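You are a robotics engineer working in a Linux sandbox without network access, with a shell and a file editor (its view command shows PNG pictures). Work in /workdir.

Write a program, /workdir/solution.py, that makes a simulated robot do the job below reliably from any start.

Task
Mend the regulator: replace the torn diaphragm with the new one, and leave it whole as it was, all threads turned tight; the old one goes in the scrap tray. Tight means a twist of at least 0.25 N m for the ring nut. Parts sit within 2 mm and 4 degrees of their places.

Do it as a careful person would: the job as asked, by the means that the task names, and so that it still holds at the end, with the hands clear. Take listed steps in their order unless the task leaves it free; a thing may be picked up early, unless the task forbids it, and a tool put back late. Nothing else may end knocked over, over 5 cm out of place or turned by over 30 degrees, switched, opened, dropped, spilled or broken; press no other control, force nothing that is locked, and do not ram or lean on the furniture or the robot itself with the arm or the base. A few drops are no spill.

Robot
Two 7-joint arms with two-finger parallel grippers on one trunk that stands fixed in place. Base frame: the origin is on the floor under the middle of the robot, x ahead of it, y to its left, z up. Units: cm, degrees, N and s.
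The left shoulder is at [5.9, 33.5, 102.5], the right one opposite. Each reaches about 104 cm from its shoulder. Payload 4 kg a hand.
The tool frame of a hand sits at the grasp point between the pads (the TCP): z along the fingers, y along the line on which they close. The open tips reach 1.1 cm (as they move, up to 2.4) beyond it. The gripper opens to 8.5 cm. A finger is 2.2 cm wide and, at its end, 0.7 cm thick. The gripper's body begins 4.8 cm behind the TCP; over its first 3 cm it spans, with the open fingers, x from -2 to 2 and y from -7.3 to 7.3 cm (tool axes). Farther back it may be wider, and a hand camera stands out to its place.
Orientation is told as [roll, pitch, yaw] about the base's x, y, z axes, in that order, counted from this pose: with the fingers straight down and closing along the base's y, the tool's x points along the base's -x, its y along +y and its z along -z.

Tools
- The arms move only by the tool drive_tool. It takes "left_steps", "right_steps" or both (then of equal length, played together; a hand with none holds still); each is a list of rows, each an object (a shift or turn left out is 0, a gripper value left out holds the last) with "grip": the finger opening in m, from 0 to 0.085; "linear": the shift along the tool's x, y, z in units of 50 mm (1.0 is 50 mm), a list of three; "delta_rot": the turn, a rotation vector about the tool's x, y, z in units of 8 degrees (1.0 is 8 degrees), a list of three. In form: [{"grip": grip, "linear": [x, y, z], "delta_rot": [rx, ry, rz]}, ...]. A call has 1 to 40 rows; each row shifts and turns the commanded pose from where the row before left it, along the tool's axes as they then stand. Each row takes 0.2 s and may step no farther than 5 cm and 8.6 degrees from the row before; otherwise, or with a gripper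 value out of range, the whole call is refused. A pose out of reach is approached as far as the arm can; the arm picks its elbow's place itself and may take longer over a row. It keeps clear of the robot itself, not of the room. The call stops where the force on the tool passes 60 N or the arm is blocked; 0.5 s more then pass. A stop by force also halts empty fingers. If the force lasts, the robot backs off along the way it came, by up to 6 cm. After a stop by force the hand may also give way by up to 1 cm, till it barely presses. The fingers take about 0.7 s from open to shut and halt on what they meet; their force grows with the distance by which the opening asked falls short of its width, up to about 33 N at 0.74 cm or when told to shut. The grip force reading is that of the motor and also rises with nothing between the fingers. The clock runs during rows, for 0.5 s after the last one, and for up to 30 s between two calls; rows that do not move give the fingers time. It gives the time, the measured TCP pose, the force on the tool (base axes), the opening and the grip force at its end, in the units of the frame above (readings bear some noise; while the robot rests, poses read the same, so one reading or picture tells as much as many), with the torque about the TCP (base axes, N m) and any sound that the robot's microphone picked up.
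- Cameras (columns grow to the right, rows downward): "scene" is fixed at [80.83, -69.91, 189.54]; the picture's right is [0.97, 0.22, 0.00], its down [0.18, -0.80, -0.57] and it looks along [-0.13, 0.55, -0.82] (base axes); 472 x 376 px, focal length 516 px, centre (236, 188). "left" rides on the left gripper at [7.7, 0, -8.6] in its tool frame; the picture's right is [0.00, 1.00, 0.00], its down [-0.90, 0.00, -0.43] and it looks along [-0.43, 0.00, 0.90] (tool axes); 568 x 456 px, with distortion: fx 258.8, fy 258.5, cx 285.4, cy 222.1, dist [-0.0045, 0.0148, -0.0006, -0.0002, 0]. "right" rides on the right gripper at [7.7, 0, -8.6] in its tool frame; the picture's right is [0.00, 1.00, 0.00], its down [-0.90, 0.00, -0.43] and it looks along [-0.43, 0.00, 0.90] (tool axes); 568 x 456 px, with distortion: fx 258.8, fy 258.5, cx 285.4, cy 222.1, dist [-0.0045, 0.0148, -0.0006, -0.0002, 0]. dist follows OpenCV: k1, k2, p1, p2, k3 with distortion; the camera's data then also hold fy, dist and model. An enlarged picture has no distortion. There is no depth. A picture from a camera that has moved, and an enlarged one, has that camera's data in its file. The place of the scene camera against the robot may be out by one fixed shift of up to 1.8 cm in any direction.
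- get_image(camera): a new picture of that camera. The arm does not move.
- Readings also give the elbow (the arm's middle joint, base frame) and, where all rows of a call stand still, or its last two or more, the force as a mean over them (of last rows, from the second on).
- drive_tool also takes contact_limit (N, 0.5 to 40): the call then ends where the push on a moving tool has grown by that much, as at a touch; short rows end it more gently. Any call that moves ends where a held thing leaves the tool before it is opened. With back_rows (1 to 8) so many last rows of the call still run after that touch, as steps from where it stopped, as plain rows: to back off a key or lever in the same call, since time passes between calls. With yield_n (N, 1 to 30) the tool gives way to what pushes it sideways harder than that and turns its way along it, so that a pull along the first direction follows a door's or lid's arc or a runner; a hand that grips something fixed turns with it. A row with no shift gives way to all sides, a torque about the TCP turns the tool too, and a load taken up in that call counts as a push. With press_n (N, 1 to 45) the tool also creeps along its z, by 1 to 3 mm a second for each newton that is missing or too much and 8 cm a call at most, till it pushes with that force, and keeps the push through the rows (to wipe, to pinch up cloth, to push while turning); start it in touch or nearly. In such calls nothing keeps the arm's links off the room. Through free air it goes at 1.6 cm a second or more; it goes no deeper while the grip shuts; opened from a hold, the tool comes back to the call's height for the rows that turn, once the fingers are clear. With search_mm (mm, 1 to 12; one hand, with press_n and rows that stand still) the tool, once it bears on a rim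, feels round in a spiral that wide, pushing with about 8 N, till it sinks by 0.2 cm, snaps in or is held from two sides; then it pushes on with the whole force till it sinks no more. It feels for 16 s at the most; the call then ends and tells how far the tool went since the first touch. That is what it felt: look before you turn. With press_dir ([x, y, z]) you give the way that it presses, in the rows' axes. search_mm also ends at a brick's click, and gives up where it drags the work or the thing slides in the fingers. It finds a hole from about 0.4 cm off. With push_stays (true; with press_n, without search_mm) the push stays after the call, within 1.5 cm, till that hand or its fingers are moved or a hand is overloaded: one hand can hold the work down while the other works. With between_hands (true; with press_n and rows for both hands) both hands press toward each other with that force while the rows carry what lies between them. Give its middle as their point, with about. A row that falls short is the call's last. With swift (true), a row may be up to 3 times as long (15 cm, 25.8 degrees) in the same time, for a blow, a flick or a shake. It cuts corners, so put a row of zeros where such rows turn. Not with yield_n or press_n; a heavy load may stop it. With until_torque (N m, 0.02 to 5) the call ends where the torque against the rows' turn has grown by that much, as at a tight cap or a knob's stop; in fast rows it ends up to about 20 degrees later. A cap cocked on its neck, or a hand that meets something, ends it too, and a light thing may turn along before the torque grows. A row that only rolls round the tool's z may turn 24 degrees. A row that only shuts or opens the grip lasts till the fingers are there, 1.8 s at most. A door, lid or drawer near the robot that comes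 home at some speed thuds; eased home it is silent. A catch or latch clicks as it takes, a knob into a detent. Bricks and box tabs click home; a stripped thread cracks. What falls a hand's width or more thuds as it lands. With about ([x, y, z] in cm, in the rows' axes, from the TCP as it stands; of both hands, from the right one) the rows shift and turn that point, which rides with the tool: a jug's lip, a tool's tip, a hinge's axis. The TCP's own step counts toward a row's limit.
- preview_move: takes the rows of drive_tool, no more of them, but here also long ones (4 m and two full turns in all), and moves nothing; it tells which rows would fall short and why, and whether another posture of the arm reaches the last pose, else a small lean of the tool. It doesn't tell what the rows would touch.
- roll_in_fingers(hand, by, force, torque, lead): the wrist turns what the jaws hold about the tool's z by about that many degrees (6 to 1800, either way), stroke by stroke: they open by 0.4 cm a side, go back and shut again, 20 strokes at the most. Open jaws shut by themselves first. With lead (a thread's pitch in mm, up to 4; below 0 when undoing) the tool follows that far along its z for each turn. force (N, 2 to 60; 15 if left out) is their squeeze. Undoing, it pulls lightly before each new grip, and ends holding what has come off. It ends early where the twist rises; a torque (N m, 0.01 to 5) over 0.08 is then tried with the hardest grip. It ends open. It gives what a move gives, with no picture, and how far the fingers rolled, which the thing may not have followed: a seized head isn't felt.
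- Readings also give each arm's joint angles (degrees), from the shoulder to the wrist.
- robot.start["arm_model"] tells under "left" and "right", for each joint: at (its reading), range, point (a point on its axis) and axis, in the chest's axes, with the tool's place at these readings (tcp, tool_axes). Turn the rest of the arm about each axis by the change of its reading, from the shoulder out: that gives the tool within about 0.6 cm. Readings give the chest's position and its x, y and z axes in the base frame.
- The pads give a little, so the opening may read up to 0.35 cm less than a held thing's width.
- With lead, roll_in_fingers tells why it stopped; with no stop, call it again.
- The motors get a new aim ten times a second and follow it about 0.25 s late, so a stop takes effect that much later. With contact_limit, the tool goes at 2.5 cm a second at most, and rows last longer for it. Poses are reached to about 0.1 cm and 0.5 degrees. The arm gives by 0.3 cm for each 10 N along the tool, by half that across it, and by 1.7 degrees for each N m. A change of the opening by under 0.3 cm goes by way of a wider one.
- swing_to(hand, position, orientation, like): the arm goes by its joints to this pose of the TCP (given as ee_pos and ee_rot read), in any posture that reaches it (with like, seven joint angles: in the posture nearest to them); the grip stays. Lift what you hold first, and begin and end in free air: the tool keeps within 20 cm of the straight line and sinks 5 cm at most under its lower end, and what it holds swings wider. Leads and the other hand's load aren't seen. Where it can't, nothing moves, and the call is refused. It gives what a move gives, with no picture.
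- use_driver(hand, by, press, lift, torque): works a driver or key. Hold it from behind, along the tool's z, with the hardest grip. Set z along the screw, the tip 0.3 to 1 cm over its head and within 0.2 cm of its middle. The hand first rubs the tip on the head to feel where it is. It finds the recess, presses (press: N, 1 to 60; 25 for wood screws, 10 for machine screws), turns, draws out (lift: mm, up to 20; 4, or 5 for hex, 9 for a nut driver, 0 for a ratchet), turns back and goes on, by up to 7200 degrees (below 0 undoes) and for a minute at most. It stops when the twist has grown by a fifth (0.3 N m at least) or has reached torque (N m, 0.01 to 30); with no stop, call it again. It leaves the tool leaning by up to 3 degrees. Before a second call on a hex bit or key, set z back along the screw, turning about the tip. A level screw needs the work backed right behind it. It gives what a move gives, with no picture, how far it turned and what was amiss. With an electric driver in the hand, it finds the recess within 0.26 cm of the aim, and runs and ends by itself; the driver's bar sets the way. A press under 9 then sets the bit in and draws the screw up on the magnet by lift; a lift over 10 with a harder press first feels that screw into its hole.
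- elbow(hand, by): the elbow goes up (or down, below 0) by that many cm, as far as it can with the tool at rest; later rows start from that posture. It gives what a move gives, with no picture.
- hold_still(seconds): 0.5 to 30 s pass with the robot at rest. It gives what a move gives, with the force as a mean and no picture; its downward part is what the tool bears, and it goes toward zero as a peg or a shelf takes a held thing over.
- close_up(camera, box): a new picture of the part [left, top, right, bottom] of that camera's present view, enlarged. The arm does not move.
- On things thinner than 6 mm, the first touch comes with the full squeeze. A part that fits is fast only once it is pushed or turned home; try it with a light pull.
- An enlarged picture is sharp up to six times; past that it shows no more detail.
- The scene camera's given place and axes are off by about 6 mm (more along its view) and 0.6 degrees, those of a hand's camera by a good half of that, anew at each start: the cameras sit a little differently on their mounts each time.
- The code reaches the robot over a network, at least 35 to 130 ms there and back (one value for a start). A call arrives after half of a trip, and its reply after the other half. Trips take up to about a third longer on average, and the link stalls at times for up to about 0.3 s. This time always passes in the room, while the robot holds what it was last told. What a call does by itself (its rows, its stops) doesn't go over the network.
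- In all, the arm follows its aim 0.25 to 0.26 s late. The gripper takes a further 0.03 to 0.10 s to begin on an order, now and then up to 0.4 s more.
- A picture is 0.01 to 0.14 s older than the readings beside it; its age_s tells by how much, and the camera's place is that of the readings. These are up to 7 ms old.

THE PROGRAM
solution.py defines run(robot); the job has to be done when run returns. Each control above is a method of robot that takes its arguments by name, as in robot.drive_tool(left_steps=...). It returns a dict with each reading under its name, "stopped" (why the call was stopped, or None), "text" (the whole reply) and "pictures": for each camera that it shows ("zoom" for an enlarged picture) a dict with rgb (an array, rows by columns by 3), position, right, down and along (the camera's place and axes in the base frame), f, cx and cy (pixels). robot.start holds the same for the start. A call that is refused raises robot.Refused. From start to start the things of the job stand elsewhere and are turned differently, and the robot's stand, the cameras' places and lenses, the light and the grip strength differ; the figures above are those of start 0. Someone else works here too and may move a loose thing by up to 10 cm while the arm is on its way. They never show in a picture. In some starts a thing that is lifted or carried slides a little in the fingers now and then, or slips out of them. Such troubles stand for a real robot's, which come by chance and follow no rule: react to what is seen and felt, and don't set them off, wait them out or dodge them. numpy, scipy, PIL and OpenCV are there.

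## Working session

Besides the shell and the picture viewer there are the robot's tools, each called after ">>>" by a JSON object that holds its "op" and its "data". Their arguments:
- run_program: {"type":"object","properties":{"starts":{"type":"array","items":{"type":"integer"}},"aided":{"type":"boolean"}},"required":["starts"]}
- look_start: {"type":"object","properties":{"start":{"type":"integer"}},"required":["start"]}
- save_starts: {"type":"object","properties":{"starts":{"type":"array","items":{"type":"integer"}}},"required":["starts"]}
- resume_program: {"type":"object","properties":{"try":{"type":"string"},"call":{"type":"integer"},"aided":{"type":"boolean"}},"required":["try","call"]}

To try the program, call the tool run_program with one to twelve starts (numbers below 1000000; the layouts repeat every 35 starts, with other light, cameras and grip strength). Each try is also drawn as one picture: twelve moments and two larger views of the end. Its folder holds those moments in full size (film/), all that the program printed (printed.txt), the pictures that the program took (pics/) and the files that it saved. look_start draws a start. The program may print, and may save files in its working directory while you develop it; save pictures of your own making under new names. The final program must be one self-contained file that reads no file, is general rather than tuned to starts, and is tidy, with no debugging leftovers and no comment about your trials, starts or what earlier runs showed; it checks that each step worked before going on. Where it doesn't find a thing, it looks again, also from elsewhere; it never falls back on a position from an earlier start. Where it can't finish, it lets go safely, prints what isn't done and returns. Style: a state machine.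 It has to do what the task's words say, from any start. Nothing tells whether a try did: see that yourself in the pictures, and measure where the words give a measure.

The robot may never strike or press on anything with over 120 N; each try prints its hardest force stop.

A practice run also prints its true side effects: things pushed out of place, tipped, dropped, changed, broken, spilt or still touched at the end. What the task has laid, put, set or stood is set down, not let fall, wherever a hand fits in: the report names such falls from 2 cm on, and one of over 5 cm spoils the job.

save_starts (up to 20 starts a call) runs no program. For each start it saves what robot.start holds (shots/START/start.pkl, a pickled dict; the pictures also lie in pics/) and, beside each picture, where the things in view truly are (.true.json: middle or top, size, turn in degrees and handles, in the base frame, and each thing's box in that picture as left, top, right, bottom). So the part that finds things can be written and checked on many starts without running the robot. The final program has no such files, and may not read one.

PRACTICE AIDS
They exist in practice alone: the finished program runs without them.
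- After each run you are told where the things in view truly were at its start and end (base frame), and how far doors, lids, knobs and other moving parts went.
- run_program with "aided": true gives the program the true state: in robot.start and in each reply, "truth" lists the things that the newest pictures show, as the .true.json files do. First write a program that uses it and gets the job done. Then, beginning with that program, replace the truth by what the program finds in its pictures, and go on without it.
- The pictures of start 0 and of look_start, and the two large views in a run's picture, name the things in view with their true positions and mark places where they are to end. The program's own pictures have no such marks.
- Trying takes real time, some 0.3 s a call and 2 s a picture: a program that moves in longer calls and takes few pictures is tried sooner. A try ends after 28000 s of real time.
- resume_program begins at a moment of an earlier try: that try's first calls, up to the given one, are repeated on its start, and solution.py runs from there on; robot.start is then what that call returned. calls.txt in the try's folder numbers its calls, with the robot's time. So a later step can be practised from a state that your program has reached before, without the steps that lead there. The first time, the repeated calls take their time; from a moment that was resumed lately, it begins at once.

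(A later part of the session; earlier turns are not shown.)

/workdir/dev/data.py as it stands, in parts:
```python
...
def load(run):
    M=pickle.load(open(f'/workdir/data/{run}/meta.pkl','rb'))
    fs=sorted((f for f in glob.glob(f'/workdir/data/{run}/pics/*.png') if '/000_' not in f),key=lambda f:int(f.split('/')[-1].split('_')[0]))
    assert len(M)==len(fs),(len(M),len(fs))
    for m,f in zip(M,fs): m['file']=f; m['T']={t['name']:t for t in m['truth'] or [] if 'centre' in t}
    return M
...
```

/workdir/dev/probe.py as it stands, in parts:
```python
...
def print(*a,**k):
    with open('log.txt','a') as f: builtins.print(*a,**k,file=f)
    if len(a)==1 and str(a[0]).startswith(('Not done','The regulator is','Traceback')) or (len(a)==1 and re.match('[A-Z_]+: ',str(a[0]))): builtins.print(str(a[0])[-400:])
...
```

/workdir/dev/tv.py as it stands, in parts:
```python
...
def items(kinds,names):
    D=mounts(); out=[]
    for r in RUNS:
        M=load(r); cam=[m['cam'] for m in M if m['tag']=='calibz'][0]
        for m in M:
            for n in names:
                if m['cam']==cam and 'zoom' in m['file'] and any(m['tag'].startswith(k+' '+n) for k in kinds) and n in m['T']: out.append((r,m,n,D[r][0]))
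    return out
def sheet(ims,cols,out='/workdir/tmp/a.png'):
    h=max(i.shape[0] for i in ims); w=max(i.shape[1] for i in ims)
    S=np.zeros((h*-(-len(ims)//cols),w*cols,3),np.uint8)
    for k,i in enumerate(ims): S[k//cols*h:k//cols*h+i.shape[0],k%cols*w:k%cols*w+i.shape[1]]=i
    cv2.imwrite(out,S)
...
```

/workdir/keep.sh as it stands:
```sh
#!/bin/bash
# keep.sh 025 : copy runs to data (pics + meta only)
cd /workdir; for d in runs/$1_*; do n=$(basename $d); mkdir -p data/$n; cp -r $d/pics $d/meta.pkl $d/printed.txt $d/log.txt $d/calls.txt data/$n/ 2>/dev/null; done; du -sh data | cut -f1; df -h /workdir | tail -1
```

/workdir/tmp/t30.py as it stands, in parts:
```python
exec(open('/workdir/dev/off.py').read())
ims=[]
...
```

```bash
cd /workdir && ./keep.sh 038 >/dev/null; grep -v "fit#" runs/038_start73/log.txt | cut -c1-170 | tail -32; for s in 75 76 78; do echo "== $s"; grep -B3 -A7 "not where" runs/038_start$s/log.txt | cut -c1-170; done
```

```text
  LOCATE#18 new diaphragm at [59.1  16.73 74.51] -> (array([59.13, 16.62, 75.05]), 'tilt 0') true ([59.1, 16.6, 75.1], 0) 2.3s
69 UNSCREW 
159 LAY_ASIDE ring nut
    drop left [63.36 -7.03 74.01] slant -0 lean 0 twist 134
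    lower 0.04
172 LAY_ASIDE bonnet
    drop left [66.36 22.97 74.01] slant 0 lean 0 twist 114
    lower -0.07
199 LAY_ASIDE spring
LAY_ASIDE: the spring is not in the fingers
213 SEARCH spring
  LOCATE#23 spring at [64.36  4.97 81.71] -> None true None 4.5s
  LOCATE#46 spring at [ 98.28 -29.87  74.51] -> None true None 1.7s
  LOCATE#53 spring at [62.72 14.54 74.51] -> None true None 1.6s
  LOCATE#56 spring at [60.5  24.03 74.51] -> None true None 1.4s
SEARCH: the spring is nowhere to be seen
387 SEARCH spring
  LOCATE#59 spring at [64.36  4.97 81.71] -> None true None 4.0s
  LOCATE#72 spring at [ 98.02 -30.76  74.51] -> None true None 1.2s
  LOCATE#79 spring at [62.8  14.54 74.51] -> None true None 1.9s
  LOCATE#82 spring at [60.6  23.79 74.51] -> None true None 1.8s
SEARCH: the spring is nowhere to be seen
527 SEARCH spring
  LOCATE#85 spring at [64.36  4.97 81.71] -> None true None 4.3s
   ! 607.1 ['right hand out of reach, approached as far as the arm can: row 1 (row 1: joint 1 at its end (1 is at the shoul']
  LOCATE#98 spring at [ 98.   -30.53  74.51] -> None true None 2.2s
  LOCATE#105 spring at [62.71 14.41 74.51] -> None true None 1.9s
  LOCATE#108 spring at [60.41 23.97 74.51] -> None true None 1.8s
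SEARCH: the spring is nowhere to be seen
708 SEARCH spring
Not done: the new diaphragm is not in its place; the spring is not in its place; the bonnet is not in its place; the ring nut is not in its place; the torn diaphragm is n
cpu 64
== 75
    fit#38 diaphragm 1 q 0.91 d [ 0.   -0.01 -0.05] tilt 0.3 err [-0.04  0.06 -0.01] 
317 FIT spring
    fit#39 spring 1 q 0.00 d [0. 0. 0.] tilt 0.0 err [-0.11 -5.41  0.04] 
FIT: the spring is not where it was
331 SEARCH spring
  LOCATE#44 spring at [66.47 18.03 74.54] -> (array([66.3 , 18.34, 75.74]), 'tilt 0') true ([66.4, 18.4, 75.7], 0) 1.0s
351 RECHECK new diaphragm
    fit#47 diaphragm 3 q 0.81 d [-0.02 -0.02 -0.45] tilt 1.2 err [-0.04  0.04  0.05] 
    fit#47 diaphragm 1 q 0.82 d [0.   0.01 0.  ] tilt 1.2 err [-0.04  0.05  0.05] 
    fit#47 diaphragm 1 q 0.93 d [ 0.01 -0.   -0.  ] tilt 1.2 err [-0.03  0.04  0.05] 
    fit#47 diaphragm 1 q 0.75 d [-0.02  0.   -0.  ] tilt 1.2 err [-0.06  0.04  0.05] 
== 76
    fit#40 spring 1 q 0.72 d [-0.05 -0.05  0.  ] tilt 0.0 err [ 0.01 -0.01 -0.03] 
336 FIT bonnet
    fit#41 bonnet 1 q 0.00 d [0. 0. 0.] tilt 0.0 err [ 7.92  1.47 -0.03] 
FIT: the bonnet is not where it was
340 SEARCH bonnet
    fit#46 bonnet 3 q 0.74 d [-0.01  0.01 -0.12] tilt 0.3 err [ 0.01 -0.04 -0.15] 
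    fit#46 bonnet 1 q 0.77 d [-0.02  0.01 -0.  ] tilt 0.3 err [-0.02 -0.03 -0.15] 
    fit#46 bonnet 1 q 0.84 d [ 0.02 -0.   -0.  ] tilt 0.3 err [ 0.03 -0.04 -0.15] 
    fit#46 bonnet 1 q 0.76 d [ 0.01 -0.01  0.01] tilt 0.3 err [ 0.02 -0.05 -0.14] 
    fit#46 bonnet 3 q 0.22 d [-0.27  0.02 -0.72] tilt 176.1 err [-0.25 -0.03  3.85] 
    fit#46 bonnet 3 q 0.16 d [ 0.16 -0.06 -0.42] tilt 100.3 err [-0.91 -1.41  1.67] 
== 78
    fit#40 spring 1 q 0.68 d [ 0.06 -0.02  0.  ] tilt 0.0 err [ 0.   -0.06 -0.02] 
353 FIT bonnet
    fit#41 bonnet 1 q 0.04 d [1.12 0.97 0.  ] tilt 0.0 err [-3.01 -5.24 -0.02] 
FIT: the bonnet is not where it was
358 SEARCH bonnet
    fit#46 bonnet 3 q 0.40 d [-0.05 -0.05  0.15] tilt 8.0 err [ 0.11  0.05 -0.09] 
    fit#46 bonnet 1 q 0.37 d [ 0.02 -0.03  0.01] tilt 8.0 err [ 0.12  0.02 -0.08] 
    fit#46 bonnet 1 q 0.46 d [-0.01 -0.   -0.  ] tilt 8.0 err [ 0.1   0.05 -0.09] 
    fit#46 bonnet 1 q 0.46 d [0.04 0.02 0.01] tilt 8.0 err [ 0.15  0.08 -0.07] 
    fit#46 bonnet 3 q 0.25 d [ 0.13 -0.1  -0.69] tilt 164.8 err [-0.55 -0.12  3.6 ] 
    fit#46 bonnet 3 q 0.24 d [ 0.21 -0.14 -0.04] tilt 29.3 err [ 1.01 -0.62 -2.39] 
```

View /workdir/runs/038_start73/film.png

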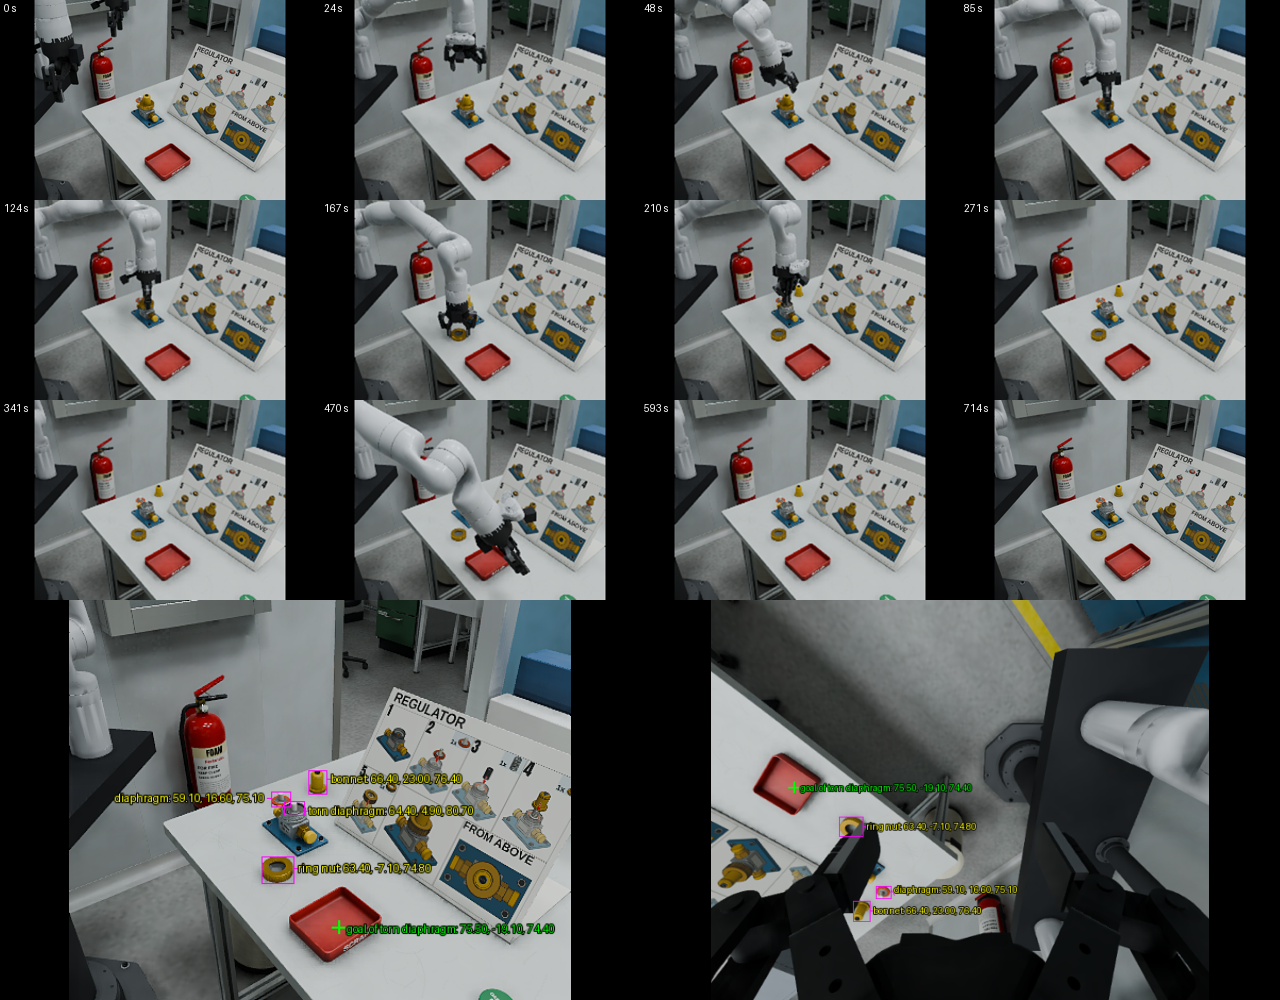

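```bash
cd /workdir && sed -n '/^172/,/^387/p' runs/038_start73/log.txt | cut -c1-170 | head -20; grep -n "" runs/038_start73/calls.txt | sed -n '95,135p' | cut -c1-200; ls runs/038_start73/pics | sed -n '30,60p' | tr '\n' ' '
```

```text
172 LAY_ASIDE bonnet
    drop left [66.36 22.97 74.01] slant 0 lean 0 twist 114
    lower -0.07
    fit#20 bonnet 1 q 0.86 d [ 0.01 -0.01  0.  ] tilt 0.0 err [ 0.03 -0.02  0.01] 
199 LAY_ASIDE spring
LAY_ASIDE: the spring is not in the fingers
213 SEARCH spring
    fit#23 spring 3 q 0.22 d [-0.08 -0.04 -0.23] tilt 1.3  
    fit#23 spring 3 q 0.25 d [-0.22 -0.46 -0.11] tilt 32.9  
    fit#23 spring 3 q 0.24 d [-0.05  0.28  0.  ] tilt 14.4  
    fit#23 spring 3 q 0.21 d [ 0.19 -0.52 -0.15] tilt 3.3  
    fit#23 spring 3 q 0.31 d [-0.08 -0.02  0.22] tilt 45.3  
  LOCATE#23 spring at [64.36  4.97 81.71] -> None true None 4.5s
    fit#43 bonnet 7 q 0.71 d [-0.07 -0.06 -0.  ] tilt 0.0 err [-0.05 -0.08  0.01] [ 0.09  0.5  -0.11 -0.42  0.5  -0.05]
  LOCATE#46 spring at [ 98.28 -29.87  74.51] -> None true None 1.7s
  LOCATE#53 spring at [62.72 14.54 74.51] -> None true None 1.6s
  LOCATE#56 spring at [60.5  24.03 74.51] -> None true None 1.4s
SEARCH: the spring is nowhere to be seen
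387 SEARCH spring
95:95 169.5 s drive_tool
96:96 170.5 s drive_tool
97:97 171.8 s drive_tool
98:98 171.8 s close_up
99:99 173.2 s drive_tool
100:100 177.2 s drive_tool
101:101 178.1 s drive_tool
102:102 179.9 s drive_tool
103:103 181.1 s drive_tool
104:104 183.3 s drive_tool
105:105 187.9 s drive_tool
106:106 190.7 s drive_tool
107:107 193.2 s drive_tool
108:108 194.3 s drive_tool
109:109 195.7 s drive_tool
110:110 197.3 s drive_tool
111:111 198.8 s drive_tool
112:112 198.9 s close_up
113:113 200.7 s drive_tool
114:114 205.0 s drive_tool
115:115 205.8 s drive_tool
116:116 206.7 s drive_tool
117:117 208.5 s drive_tool
118:118 209.7 s drive_tool
119:119 211.1 s drive_tool
120:120 212.2 s drive_tool
121:121 213.4 s drive_tool
122:122 214.3 s drive_tool
123:123 217.9 s drive_tool
124:124 218.7 s drive_tool
125:125 218.8 s close_up
126:126 222.5 s drive_tool
127:127 223.3 s drive_tool
128:128 223.4 s close_up
129:129 224.2 s drive_tool
130:130 228.0 s drive_tool
131:131 228.0 s close_up
132:132 236.2 s drive_tool
133:133 236.9 s drive_tool
134:134 237.0 s get_image
135:135 238.8 s drive_tool
038_left.png 042_zoom.json 042_zoom.png 047_left.json 047_left.png 051_left.json 051_left.png 055_zoom.json 055_zoom.png 058_zoom.json 058_zoom.png 063_zoom.json 063_zoom.png 119_zoom.json 119_zoom.png 136_zoom.json 136_zoom.png 150_zoom.json 150_zoom.png 154_zoom.json 154_zoom.png 157_zoom.json 157_zoom.png 161_left.json 161_left.png 164_left.json 164_left.png 167_left.json 167_left.png 170_left.json 170_left.png 
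```

```bash
cd /workdir && export OMP_NUM_THREADS=1 && cat > tmp/t31.py <<'E'
exec(open('/workdir/dev/off.py').read())
M=load(sys.argv[1]); ims=[]
for i in map(int,sys.argv[2:]):
    m=M[i-1]; im=rgb(m)[:,:,::-1].copy(); cv2.putText(im,f'{i} {m["tag"]}',(3,18),0,.6,(0,0,255),1); ims.append(cv2.resize(im,(426,342),interpolation=cv2.INTER_AREA)); print(i,m['tag'],m['now']['t'],{k:v['centre'] for k,v in m['T'].items()})
sheet(ims,3)
E
python3 tmp/t31.py 038_start73 19 20 21 22 23 54
```

```text
19 LAY_ASIDE ring nut 171.8 {'diaphragm': [59.1, 16.6, 75.1], 'bonnet': [64.3, 5.0, 82.3], 'ring nut': [63.4, -7.1, 74.8], 'scrap tray': [75.5, -19.1, 75.2], 'regulator leaflet': [93.8, 2.6, 87.3], 'seal pack': [92.3, -38.5, 75.0], 'gasket tin': [99.0, -31.1, 74.9]}
20 LAY_ASIDE bonnet 198.8 {'diaphragm': [59.1, 16.6, 75.1], 'bonnet': [66.4, 23.0, 76.4], 'ring nut': [63.4, -7.1, 74.8], 'regulator leaflet': [93.8, 2.6, 87.3]}
21 SEARCH spring 218.7 {'diaphragm': [59.1, 16.6, 75.1], 'bonnet': [66.4, 23.0, 76.4], 'ring nut': [63.4, -7.1, 74.8], 'torn diaphragm': [64.4, 4.9, 80.7], 'regulator leaflet': [93.8, 2.6, 87.3], 'scrap tray': [75.5, -19.1, 75.2]}
22 SEARCH spring 223.3 {'diaphragm': [59.1, 16.6, 75.1], 'bonnet': [66.4, 23.0, 76.4], 'ring nut': [63.4, -7.1, 74.8], 'torn diaphragm': [64.4, 4.9, 80.7], 'scrap tray': [75.5, -19.1, 75.2], 'regulator leaflet': [93.8, 2.6, 87.3]}
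23 SEARCH spring 228.0 {'diaphragm': [59.1, 16.6, 75.1], 'bonnet': [66.4, 23.0, 76.4], 'ring nut': [63.4, -7.1, 74.8], 'torn diaphragm': [64.4, 4.9, 80.7], 'regulator leaflet': [93.8, 2.6, 87.3], 'scrap tray': [75.5, -19.1, 75.2]}
54 SEARCH spring 378.1 {'diaphragm': [59.1, 16.6, 75.1], 'bonnet': [66.4, 23.0, 76.4], 'ring nut': [63.4, -7.1, 74.8], 'regulator leaflet': [93.8, 2.6, 87.3]}
```

View /workdir/tmp/a.png

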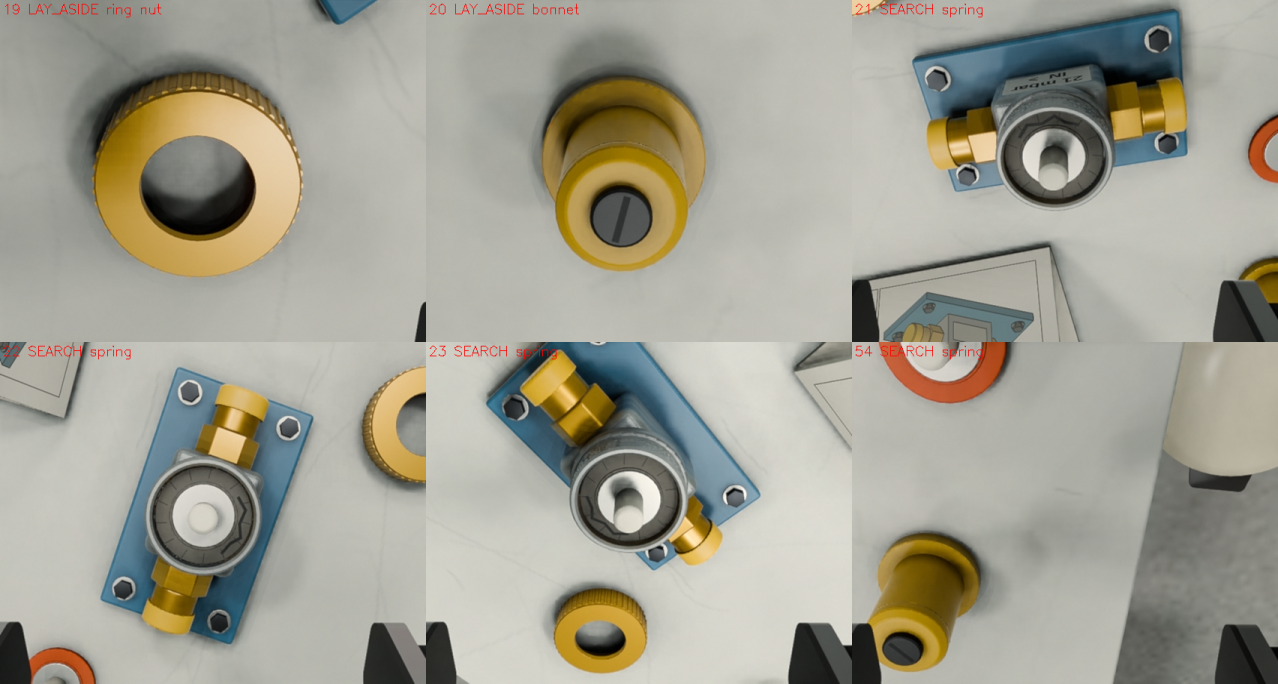

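```bash
cd /workdir; ls; ls runs | tail -20; ls data | tail -30; wc -l dev/*.py; cat build.sh; cat keep.sh
```

```text
build.sh
data
dev
keep.sh
mont.py
pics
runs
shots
solution.py
start0
tmp
037_start0
037_start1
037_start12
037_start14
037_start15
037_start16
037_start17
037_start3
038_start41
038_start51
038_start70
038_start71
038_start72
038_start73
038_start74
038_start75
038_start76
038_start77
038_start78
038_start79
036_start45
036_start46
036_start47
036_start48
036_start49
036_start50
036_start51
036_start52
036_start53
036_start54
037_start0
037_start1
037_start12
037_start14
037_start15
037_start16
037_start17
037_start3
038_start41
038_start51
038_start70
038_start71
038_start72
038_start73
038_start74
038_start75
038_start76
038_start77
038_start78
038_start79
   184 dev/aided1.py
   197 dev/aided2.py
   240 dev/bench.py
   158 dev/camera.py
     8 dev/data.py
    17 dev/droptest.py
    21 dev/e1.py
    38 dev/e2.py
   241 dev/edges.py
   243 dev/find.py
   362 dev/hand.py
    30 dev/instest.py
   457 dev/job.py
    56 dev/lib0.py
   282 dev/motion.py
    30 dev/off.py
    70 dev/probe.py
    22 dev/shapes.py
    13 dev/stages.py
   160 dev/stray.py
    64 dev/tumble.py
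    65 dev/tv.py
  2958 total
#!/bin/bash
# usage: build.sh [extra dev files...]
cd /workdir; cat dev/{motion,camera,edges,shapes,find,bench,stray,hand,job}.py "$@" > solution.py; python3 -m py_compile solution.py && wc -l solution.py; rm -rf __pycache__
#!/bin/bash
# keep.sh 025 : copy runs to data (pics + meta only)
cd /workdir; for d in runs/$1_*; do n=$(basename $d); mkdir -p data/$n; cp -r $d/pics $d/meta.pkl $d/printed.txt $d/log.txt $d/calls.txt data/$n/ 2>/dev/null; done; du -sh data | cut -f1; df -h /workdir | tail -1
```

```bash
cd /workdir; cat dev/job.py
```

```text
# ---------------------------------------------------------------- the job

LEVEL = np.eye(3)[:2]
SLANTS = (*range(0, 50, 5), *range(50, 190, 10), *range(-70, -180, -10))
ROUND = ((0, 30, 14), (-65, -10, 6), (-130, 0, 12), (0, 0, 5), (65, 0, 6), (130, 0, 12), (90, 25, 6))
NEAR_SIDES, FAR_SIDES = ((-120, -5), (0, 20), (120, -5)), ((-45, 40), (0, 25), (45, 40))
STROKE = 280.0       # degrees that the wrist turns the nut with one grip
TIGHT_TWIST = 0.3    # N m; a little over what is asked
MOST_VISITS = 10


class State(Enum):
    SURVEY = auto()
    SEARCH = auto()
    RECHECK = auto()
    FIND_TRAY = auto()
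    UNSCREW = auto()
    LAY_ASIDE = auto()
    SCRAP = auto()
    FIT = auto()
    TIGHTEN = auto()
    CHECK = auto()
    DONE = auto()


class Job:
    """The state machine. After each state the next is chosen from what is then known."""

    def __init__(self, robot):
        self.link, self.bench = Link(robot), Bench()
        self.hands = [Hand(self.link, side, self.bench) for side in ("left", "right")]
        self.hand = None
        self.tight = self.jammed = self.checked = False

    def run(self):
        visits, failed = Counter(), []
        while (step := self.next_step())[0] is not State.DONE:
            state, part = step
            visits[step] += 1
            if visits[step] > MOST_VISITS or failed[-3:] == [step] * 3:
                break
            try:
                getattr(self, state.name.lower())(*([part] if part else []))
                failed.clear()
            except (Trouble, ValueError, cv2.error) as trouble:
                print(f"{state.name}: {trouble}")
                failed.append(step)
        self.finish()

    def next_step(self):
        """The next state, and the part that it deals with."""
        bench, stack = self.bench, self.bench.stack
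        if bench.map is None:
            return State.SURVEY, None
        if self.hand.hold:
            return State.LAY_ASIDE, self.hand.hold.part
        if bench.tray is None:
            return State.FIND_TRAY, None
        for part in bench.parts:
            if part.pose is None:
                return State.SEARCH, part
        astray = [part for part in bench.whole if part not in stack and not bench.stands_free(part)]
        if astray:
            return State.LAY_ASIDE, min(reversed(astray), key=lambda part: part.balked)
        if bench.old not in stack and not bench.over_tray(bench.old.middle):
            return State.SCRAP, None
        if bench.in_doubt and stack:
            return State.RECHECK, stack[-1]
        if self.jammed or stack != bench.whole[:len(stack)]:
            if stack[-1] is bench.nut:
                return State.UNSCREW, None
            return (State.SCRAP, None) if stack[-1] is bench.old else (State.LAY_ASIDE, stack[-1])
        if stack != bench.whole:
            return State.FIT, bench.whole[len(stack)]
        if not self.tight:
            return State.TIGHTEN, None
        return (State.DONE if self.checked else State.CHECK), None

    def finish(self):
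        """Let go safely, take the hand away and tell what is left undone."""
        bench, hand = self.bench, self.hand
        try:
            if hand and hand.hold:
                hand.go([(flat(hand.aim) + UP * bench.table, hand.aim_axes)], 0.5, contact_limit=3.5)
                hand.withdraw()
            if hand:
                hand.park()
        except Trouble as trouble:
            print(trouble)
        undone = [f"the {part.name} is not in its place" for part in bench.whole
                  if part not in bench.stack]
        if not (bench.old.pose and bench.over_tray(bench.old.middle)):
            undone.append("the torn diaphragm is not in the scrap tray")
        if not self.tight:
            undone.append("the ring nut is not tightened")
        if not (undone or self.checked):
            undone.append("the last look did not confirm the work")
        print("Not done: " + "; ".join(undone) if undone else "The regulator is mended.")

    # ------------------------------------------------------------ hands

    def nearest_hand(self, point):
        return min(self.hands, key=lambda hand: span(point - hand.shoulder))

    def use(self, hand, closely=True):
        """Work with this hand from now on; the other one keeps out of the way."""
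        if hand is not self.hand:
            for each in self.hands:
                each.aim, each.aim_axes = each.position, each.axes
                if each is not hand:
                    each.park()
            hand.aim, hand.aim_axes = hand.position, hand.axes
            self.hand = hand
        if closely and not hand.camera.measured:
            part = self.bench.bonnet if self.bench.bonnet.pose else self.bench.nut
            self.measure_mount(part.shape, part.pose, 0.05, self.bench.occluders(part))
        return hand

    def measure_mount(self, shape, pose, play, others=()):
        """Look at a round thing from all sides; that gives its pose and the camera's mount."""
        hand, close, wide = self.hand, [], []
        for twist, lean, distance in ROUND:
            hand.look_at(pose.at(shape.height), twist, lean, distance)
            close.append(hand.camera.close(pose.at(0.7 * shape.height), 3.5 + play))
            if distance > 10:
                wide.append(hand.camera.wide())
            if len(close) == 2 and play > 0.3:
                pose, play = fit_shape(close, shape, pose, play * np.eye(3))[0], 0.3
        pose, agreement = fit_shape(close, shape, pose, play * np.eye(3), others=others,
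                                    mount=hand.camera.mount)
        if agreement < 0.55:
            hand.camera.mount[:] = 0.0
            raise Trouble("the close views do not agree")
        hand.camera.measured = True
        for view in wide:
            view.remount(hand.camera.mount)
        return pose, wide

    def plan(self, part, goals, tilts):
        """A hand and a grasp with which the part can be taken and let go at one of the goals."""
        grasps = cache(lambda hand, slant, care: hand.grasps(part, slant, care))
        choices = sorted(product(self.hands, SLANTS),
                         key=lambda choice: abs(choice[1]) + 12 * (choice[0] is not self.hand))
        for care, tilt, (hand, slant) in product((1.0, 0.3, 0.0), tilts, choices):
            if LEANS[0] <= slant - tilt <= LEANS[1]:
                for grasp in grasps(hand, slant, care):
                    if hand.set_down_pose(grasp.hold, goals, tilt, care):
                        return hand, grasp
        part.balked += 1
        self.bench.lose(part, part.pose.base)
        raise Trouble(f"there is no way to move the {part.name}")

    def drop(self, goals, tilts):
        """The goal and the tool's axes for the part in the hand; it is turned no more than need be."""
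        for care, tilt in product((1.0, 0.3, -0.5), tilts):
            found = self.hand.set_down_pose(self.hand.hold, goals, tilt, care)
            if found:
                return found
        raise Trouble(f"there is no way to set the {self.hand.hold.part.name} down")

    def fetch(self, part, goals, tilts):
        """Take a part, after a look from close by that shows it to be still there."""
        hand, grasp = self.plan(part, goals, tilts)
        self.use(hand)
        standing = part not in self.bench.stack and part.pose.tilt < 4.0
        behind = grasp.point - 5.5 * grasp.axes[:, 2], grasp.axes
        if standing and part is self.bench.spring:
            hand.look_down_on(part.middle, split_axes(grasp.axes)[1], 14.0)
        else:
            hand.stand_off(*behind)
        if standing:
            self.sight(part)
            if part is self.bench.spring:
                hand.stand_off(*behind)
        hand.take(grasp)

    # ------------------------------------------------------------ looking

    def sight(self, part, shifts=0.6 * LEVEL, turns=()):
        """Measure a part where it is thought to be; if it is not there, it counts as lost."""
        view = self.hand.camera.close(part.middle, part.shape.radius + 2.0)
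        pose, agreement = fit_shape([view], part.shape, part.pose, shifts, turns,
                                    self.bench.occluders(part))
        if agreement < 0.5:
            self.bench.lose(part, part.pose.base)
            raise Trouble(f"the {part.name} is not where it was")
        part.pose = pose

    def scene(self):
        return View(self.link.call("get_image", camera="scene")["pictures"]["scene"])

    def look_over(self, point, height):
        """Two wide views of a place, from left and right, with the TCP at this height."""
        hand, views = self.use(self.nearest_hand(point), closely=False), []
        azimuth = hand.azimuth(point)
        for side in (-1, 1):
            over = flat(point) + 9.0 * side * towards(azimuth + 90.0) + UP * height
            for lean, back in ((32.0, 7.0), (20.0, 3.0), (10.0, 0.0)):
                pose = over - back * towards(azimuth), tool_axes(azimuth - 12.0 * side, lean)
                if hand.wrist_bend(*pose) > 15.0:
                    break
            hand.look_from(*pose)
            views.append(hand.camera.wide())
        return views

    def look_outs(self):
        """Points that cover the space in front of both arms."""
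        return [flat(hand.shoulder) + 55.0 * towards(turn) + UP * np.mean(TABLE_HEIGHTS)
                for turn in (0.0, -35.0, 35.0) for hand in self.hands]

    # ------------------------------------------------------------ states

    def survey(self):
        """Find the regulator, the leaflet, the tray and the new diaphragm; map the table."""
        bench = self.bench
        guess, score = find_regulator([self.scene()])
        for hint in ([guess] if score > 0.5 else []) + self.look_outs():
            bench.foot = hint
            height = max(self.hands[0].free_height - 4.0, hint[2] + BOARD_HEIGHT + 5.0)
            views = self.look_over(hint, height)
            foot, score = find_regulator(views)
            if score > 0.55 and span(foot - hint) > 12.0:
                views = self.look_over(foot, height)
                foot, score = find_regulator(views)
            if score > 0.55:
                break
        else:
            raise Trouble("the regulator is nowhere to be seen")
        bench.foot, bench.board = foot, find_board(views, foot)
        self.use(self.nearest_hand(foot), closely=False)
        nut, wide = self.measure_mount(WHOLE_TOP, Pose(foot + UP * NUT_TIGHT), 1.2)
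        for view in views:
            view.remount(self.hand.camera.mount)
        views += wide
        bench.foot = foot = nut.base - UP * NUT_TIGHT
        bench.board = find_board(views, foot) or bench.board
        bench.yaw, bench.map = plate_bearing(views, foot), TableMap(views, foot)
        for part in (bench.old, bench.spring, bench.bonnet, bench.nut):
            bench.put_in(part)
        bench.nut.pose = nut
        self.note_tray(views)
        bench.new.last_seen = foot
        bench.new.last_seen = next(iter(bench.stray_points(bench.new, views)), foot)

    def note_tray(self, views):
        """Take the tray's place from the view that shows it best; tells whether one does."""
        held = self.hand.hold and Body(self.hand.hold.part.shape, self.hand.held_pose())
        found = []
        for view in views:
            unknown = self.bench.explained(view) | view.cover(held.hulls(0.4) if held else [])
            fit, tray = find_tray(view, self.bench.table, unknown)
            if fit > 0.8:
                corners = view.project(tray.hulls()[0])
                found.append((fit + np.mean(view.inside(corners) & ~view.lookup(unknown, corners)), tray))
        self.bench.tray = max(found, key=lambda item: item[0], default=(0.0, None))[1]
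        return bool(found)

    def find_tray(self):
        """Look for the tray where the scene camera shows it, then all round the regulator."""
        bench, scene = self.bench, self.scene()
        fit, tray = find_tray(scene, bench.table, scene.hidden)
        for point in ([tray.middle] if fit > 0.6 else []) + bench.surroundings():
            if self.note_tray(self.look_over(point, bench.table + 20.0)):
                return
        raise Trouble("the scrap tray is nowhere to be seen")

    def search(self, part):
        """Find a part that has slipped or was moved: near its last place first, then all round."""
        bench = self.bench
        if span(part.last_seen - bench.foot) < 5.0 and self.inspect(part, flat(bench.foot) + UP * bench.top()):
            return
        tried = []
        for place in [part.last_seen] + bench.surroundings():
            for point in bench.stray_points(part, self.look_over(place, bench.table + 16.0))[:4]:
                if all(span(point - other) > 3.0 for other in tried):
                    tried.append(point)
                    if self.inspect(part, point):
                        return
        raise Trouble(f"the {part.name} is nowhere to be seen")

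    def recheck(self, part):
        """See whether the regulator's topmost part still sits right after a mishap near it."""
        self.bench.lose(part, self.bench.foot)
        self.search(part)

    def look_round(self, point):
        """Close views of a place from three sides."""
        near = span(point - self.hand.shoulder) < 72.0
        hand, views = self.use(self.hand if near else self.nearest_hand(point)), []
        for twist, lean in NEAR_SIDES if span(point - hand.shoulder) < 68.0 else FAR_SIDES:
            hand.look_at(point, twist, lean, 9.0)
            views.append(hand.camera.close(point, 6.5))
        return views

    def inspect(self, part, point):
        """Tells whether the part is at or near the point, and notes how it lies."""
        bench, half = self.bench, part.shape.height / 2
        pose = locate(bench, part, self.look_round(point), point)
        if pose and span(pose.at(half) - point) > 3.5:
            pose = locate(bench, part, self.look_round(pose.at(half)), pose.at(half))
        if pose is None:
            return False
        part.pose = pose
        if bench.sits_right(part):
            bench.put_in(part)
            if part is bench.nut:
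                part.pose.base[2] = min(pose.base[2], part.pose.base[2])
            return True
        bench.settle(part)
        outward = part.pose.axis @ flat(pose.base - self.hand.shoulder) > 0
        if part is bench.spring and part.pose.tilt > 70.0 and not outward:
            part.pose = upended(part.pose, part.shape.height)  # either end may be its top
        return True

    def grip_nut(self, height, twist):
        """Bring the open hand round the nut, with the wrist at this twist, and grip it."""
        hand, nut = self.hand, self.bench.nut
        grip = nut.grips[0]
        point = self.bench.foot + UP * (height + grip.height - grip.depth + tip_reach(grip.width))
        axes = tool_axes(hand.azimuth(point) + twist)
        if span(hand.aim - point) < 0.5 and hand.aim[2] < point[2] + 1.5:
            hand.set_grip(grip.width + FINGER_PLAY)
            hand.in_free_air = True
            hand.roll(twist - hand.present_twist(), spin=22.0)
        else:
            hand.travel(point + UP * 6.0, axes, grip=grip.width + FINGER_PLAY)
        if hand.move(point, axes, pace=0.8, contact_limit=8.0):
            hand.in_free_air = False
            hand.set_grip(0.0)
        if not hand.grips(grip.width):
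            self.bench.lose(nut, point)
            hand.withdraw()
            raise Trouble("the fingers did not find the ring nut")
        nut.pose = Pose(self.bench.foot + UP * height)
        return Hold(nut, grip.width, nut.pose.seen_from(hand.aim, hand.aim_axes))

    def unscrew(self):
        """Turn the nut off stroke by stroke, with a light pull that shows when it is free."""
        bench, nut = self.bench, self.bench.nut
        hand = self.use(self.nearest_hand(bench.foot))
        bench.in_doubt, self.tight, self.jammed = self.jammed, False, False
        height = nut.pose.base[2] - bench.table
        for _ in range(7):
            hold = self.grip_nut(height, -STROKE / 2)
            hand.shift(UP * 0.1)
            hand.roll(STROKE, 0.3)
            hand.shift(UP * 0.25)
            pull = -hand.force()[2]
            if pull < 3.0 and hand.grips(hold.width) and height + 0.4 > nut.fitted_height:
                hand.hold, hand.in_free_air = hold, True
                bench.lift_out(nut)
                return
            hand.move(flat(hand.aim) + UP * hand.position[2])
            height = min(height + THREAD_PITCH * STROKE / 360.0, nut.fitted_height - 0.1)
        hand.withdraw()
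        raise Trouble("the ring nut does not come off")

    def spots(self, part):
        """Free places for a part, within reach of the hand that is nearest to the regulator."""
        hand = self.nearest_hand(self.bench.foot)
        return self.bench.free_spots(
            part, lambda points: hand.spare_reach(points + UP * 14.0, tool_axes(0.0)) > 0)

    def lay_aside(self, part):
        """Stand a part on a free spot of the table; one that has tumbled is turned up on the way."""
        spots = self.spots(part)
        if not self.hand.hold:
            self.fetch(part, spots, part.release_tilts)
        self.hand.set_down(*self.drop(spots, part.release_tilts))
        if self.bench.in_doubt:
            part.pose = None
        if part.pose:
            self.confirm(part)

    def confirm(self, part, shifts=0.6 * LEVEL, turns=()):
        """Look whether a part that was just let go is where it should be."""
        hand = self.hand
        if part is self.bench.spring:
            hand.look_down_on(part.middle, split_axes(hand.aim_axes)[1], 14.0)
        else:
            hand.look_from(hand.aim - 2.5 * hand.aim_axes[:, 2], hand.aim_axes)
        self.sight(part, shifts, turns)

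    def scrap(self):
        """Set the torn diaphragm down in the tray, wherever the tray is on arrival."""
        bench, part = self.bench, self.bench.old

        def floor():
            return [flat(bench.tray.middle) + UP * (bench.table + TRAY_FLOOR)]
        self.fetch(part, floor(), part.release_tilts)
        hand = self.hand
        for _ in range(3):
            goal, axes = self.drop(floor(), part.release_tilts)
            hand.travel(hand.hold.tool_point(goal + UP * 5.0, axes), axes)
            if not self.note_tray([hand.camera.wide()]):
                hand.travel(hand.drawn_in(hand.aim - 12.0 * axes[:, 2], axes), axes)
                if not self.note_tray([hand.camera.wide()]):
                    raise Trouble("the scrap tray is not where it was")
            if span(floor()[0] - goal) < 1.5:
                break
        hand.set_down(*self.drop(floor(), part.release_tilts))
        if part.pose:
            self.confirm(part)

    def fit(self, part):
        """Put the next part into the regulator and see that it sits right."""
        bench = self.bench
        goal = bench.fitted_pose(part)
        self.fetch(part, [goal.base], [0])
        self.hand.note_hold()
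        self.hand.insert(self.drop([goal.base], [0])[1])
        if part is bench.spring:
            self.confirm(part, 0.1 * LEVEL)
        else:
            self.confirm(part, np.diag([0.03, 0.03, 0.3]), 2.0 * LEVEL)
        if not bench.sits_right(part):
            bench.lose(part, goal.base)
            raise Trouble(f"the {part.name} does not sit right")
        part.pose = goal

    def tighten(self):
        """Screw the nut down till the twist rises, and again at once with a fresh grip."""
        bench, nut = self.bench, self.bench.nut
        hand = self.use(self.nearest_hand(bench.foot))
        height = nut.pose.base[2] - bench.table
        for stroke in range(8):
            self.grip_nut(height, STROKE / 2)
            if stroke == 0:
                hand.shift(-UP * 0.1)
            hand.roll(-STROKE, -THREAD_PITCH * STROKE / 360.0, until_torque=TIGHT_TWIST)
            turn = STROKE / 2 - hand.present_twist()
            height = max(height - THREAD_PITCH * turn / 360.0, NUT_TIGHT)
            if "torque grew" in (self.link.now["stopped"] or ""):
                hand.roll(-15.0, spin=3.0)
                self.tight = turn < 45.0
                if self.tight:
                    break
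        nut.pose = Pose(bench.foot + UP * height)
        hand.withdraw()
        self.confirm(nut, np.diag([0.03, 0.03, 0.3]))
        if not self.tight or nut.pose.base[2] > bench.table + NUT_TIGHT + 0.3:
            self.tight, self.jammed = False, True
            raise Trouble("the ring nut did not screw home")

    def check(self):
        """A last look at the tray and at the torn diaphragm in it."""
        self.hand.look_at(self.bench.old.middle, 0.0, 30.0, 14.0)
        if not self.note_tray([self.hand.camera.wide()]):
            raise Trouble("the scrap tray is not where it was")
        self.sight(self.bench.old)
        self.checked = True


def run(robot):
    Job(robot).run()
```

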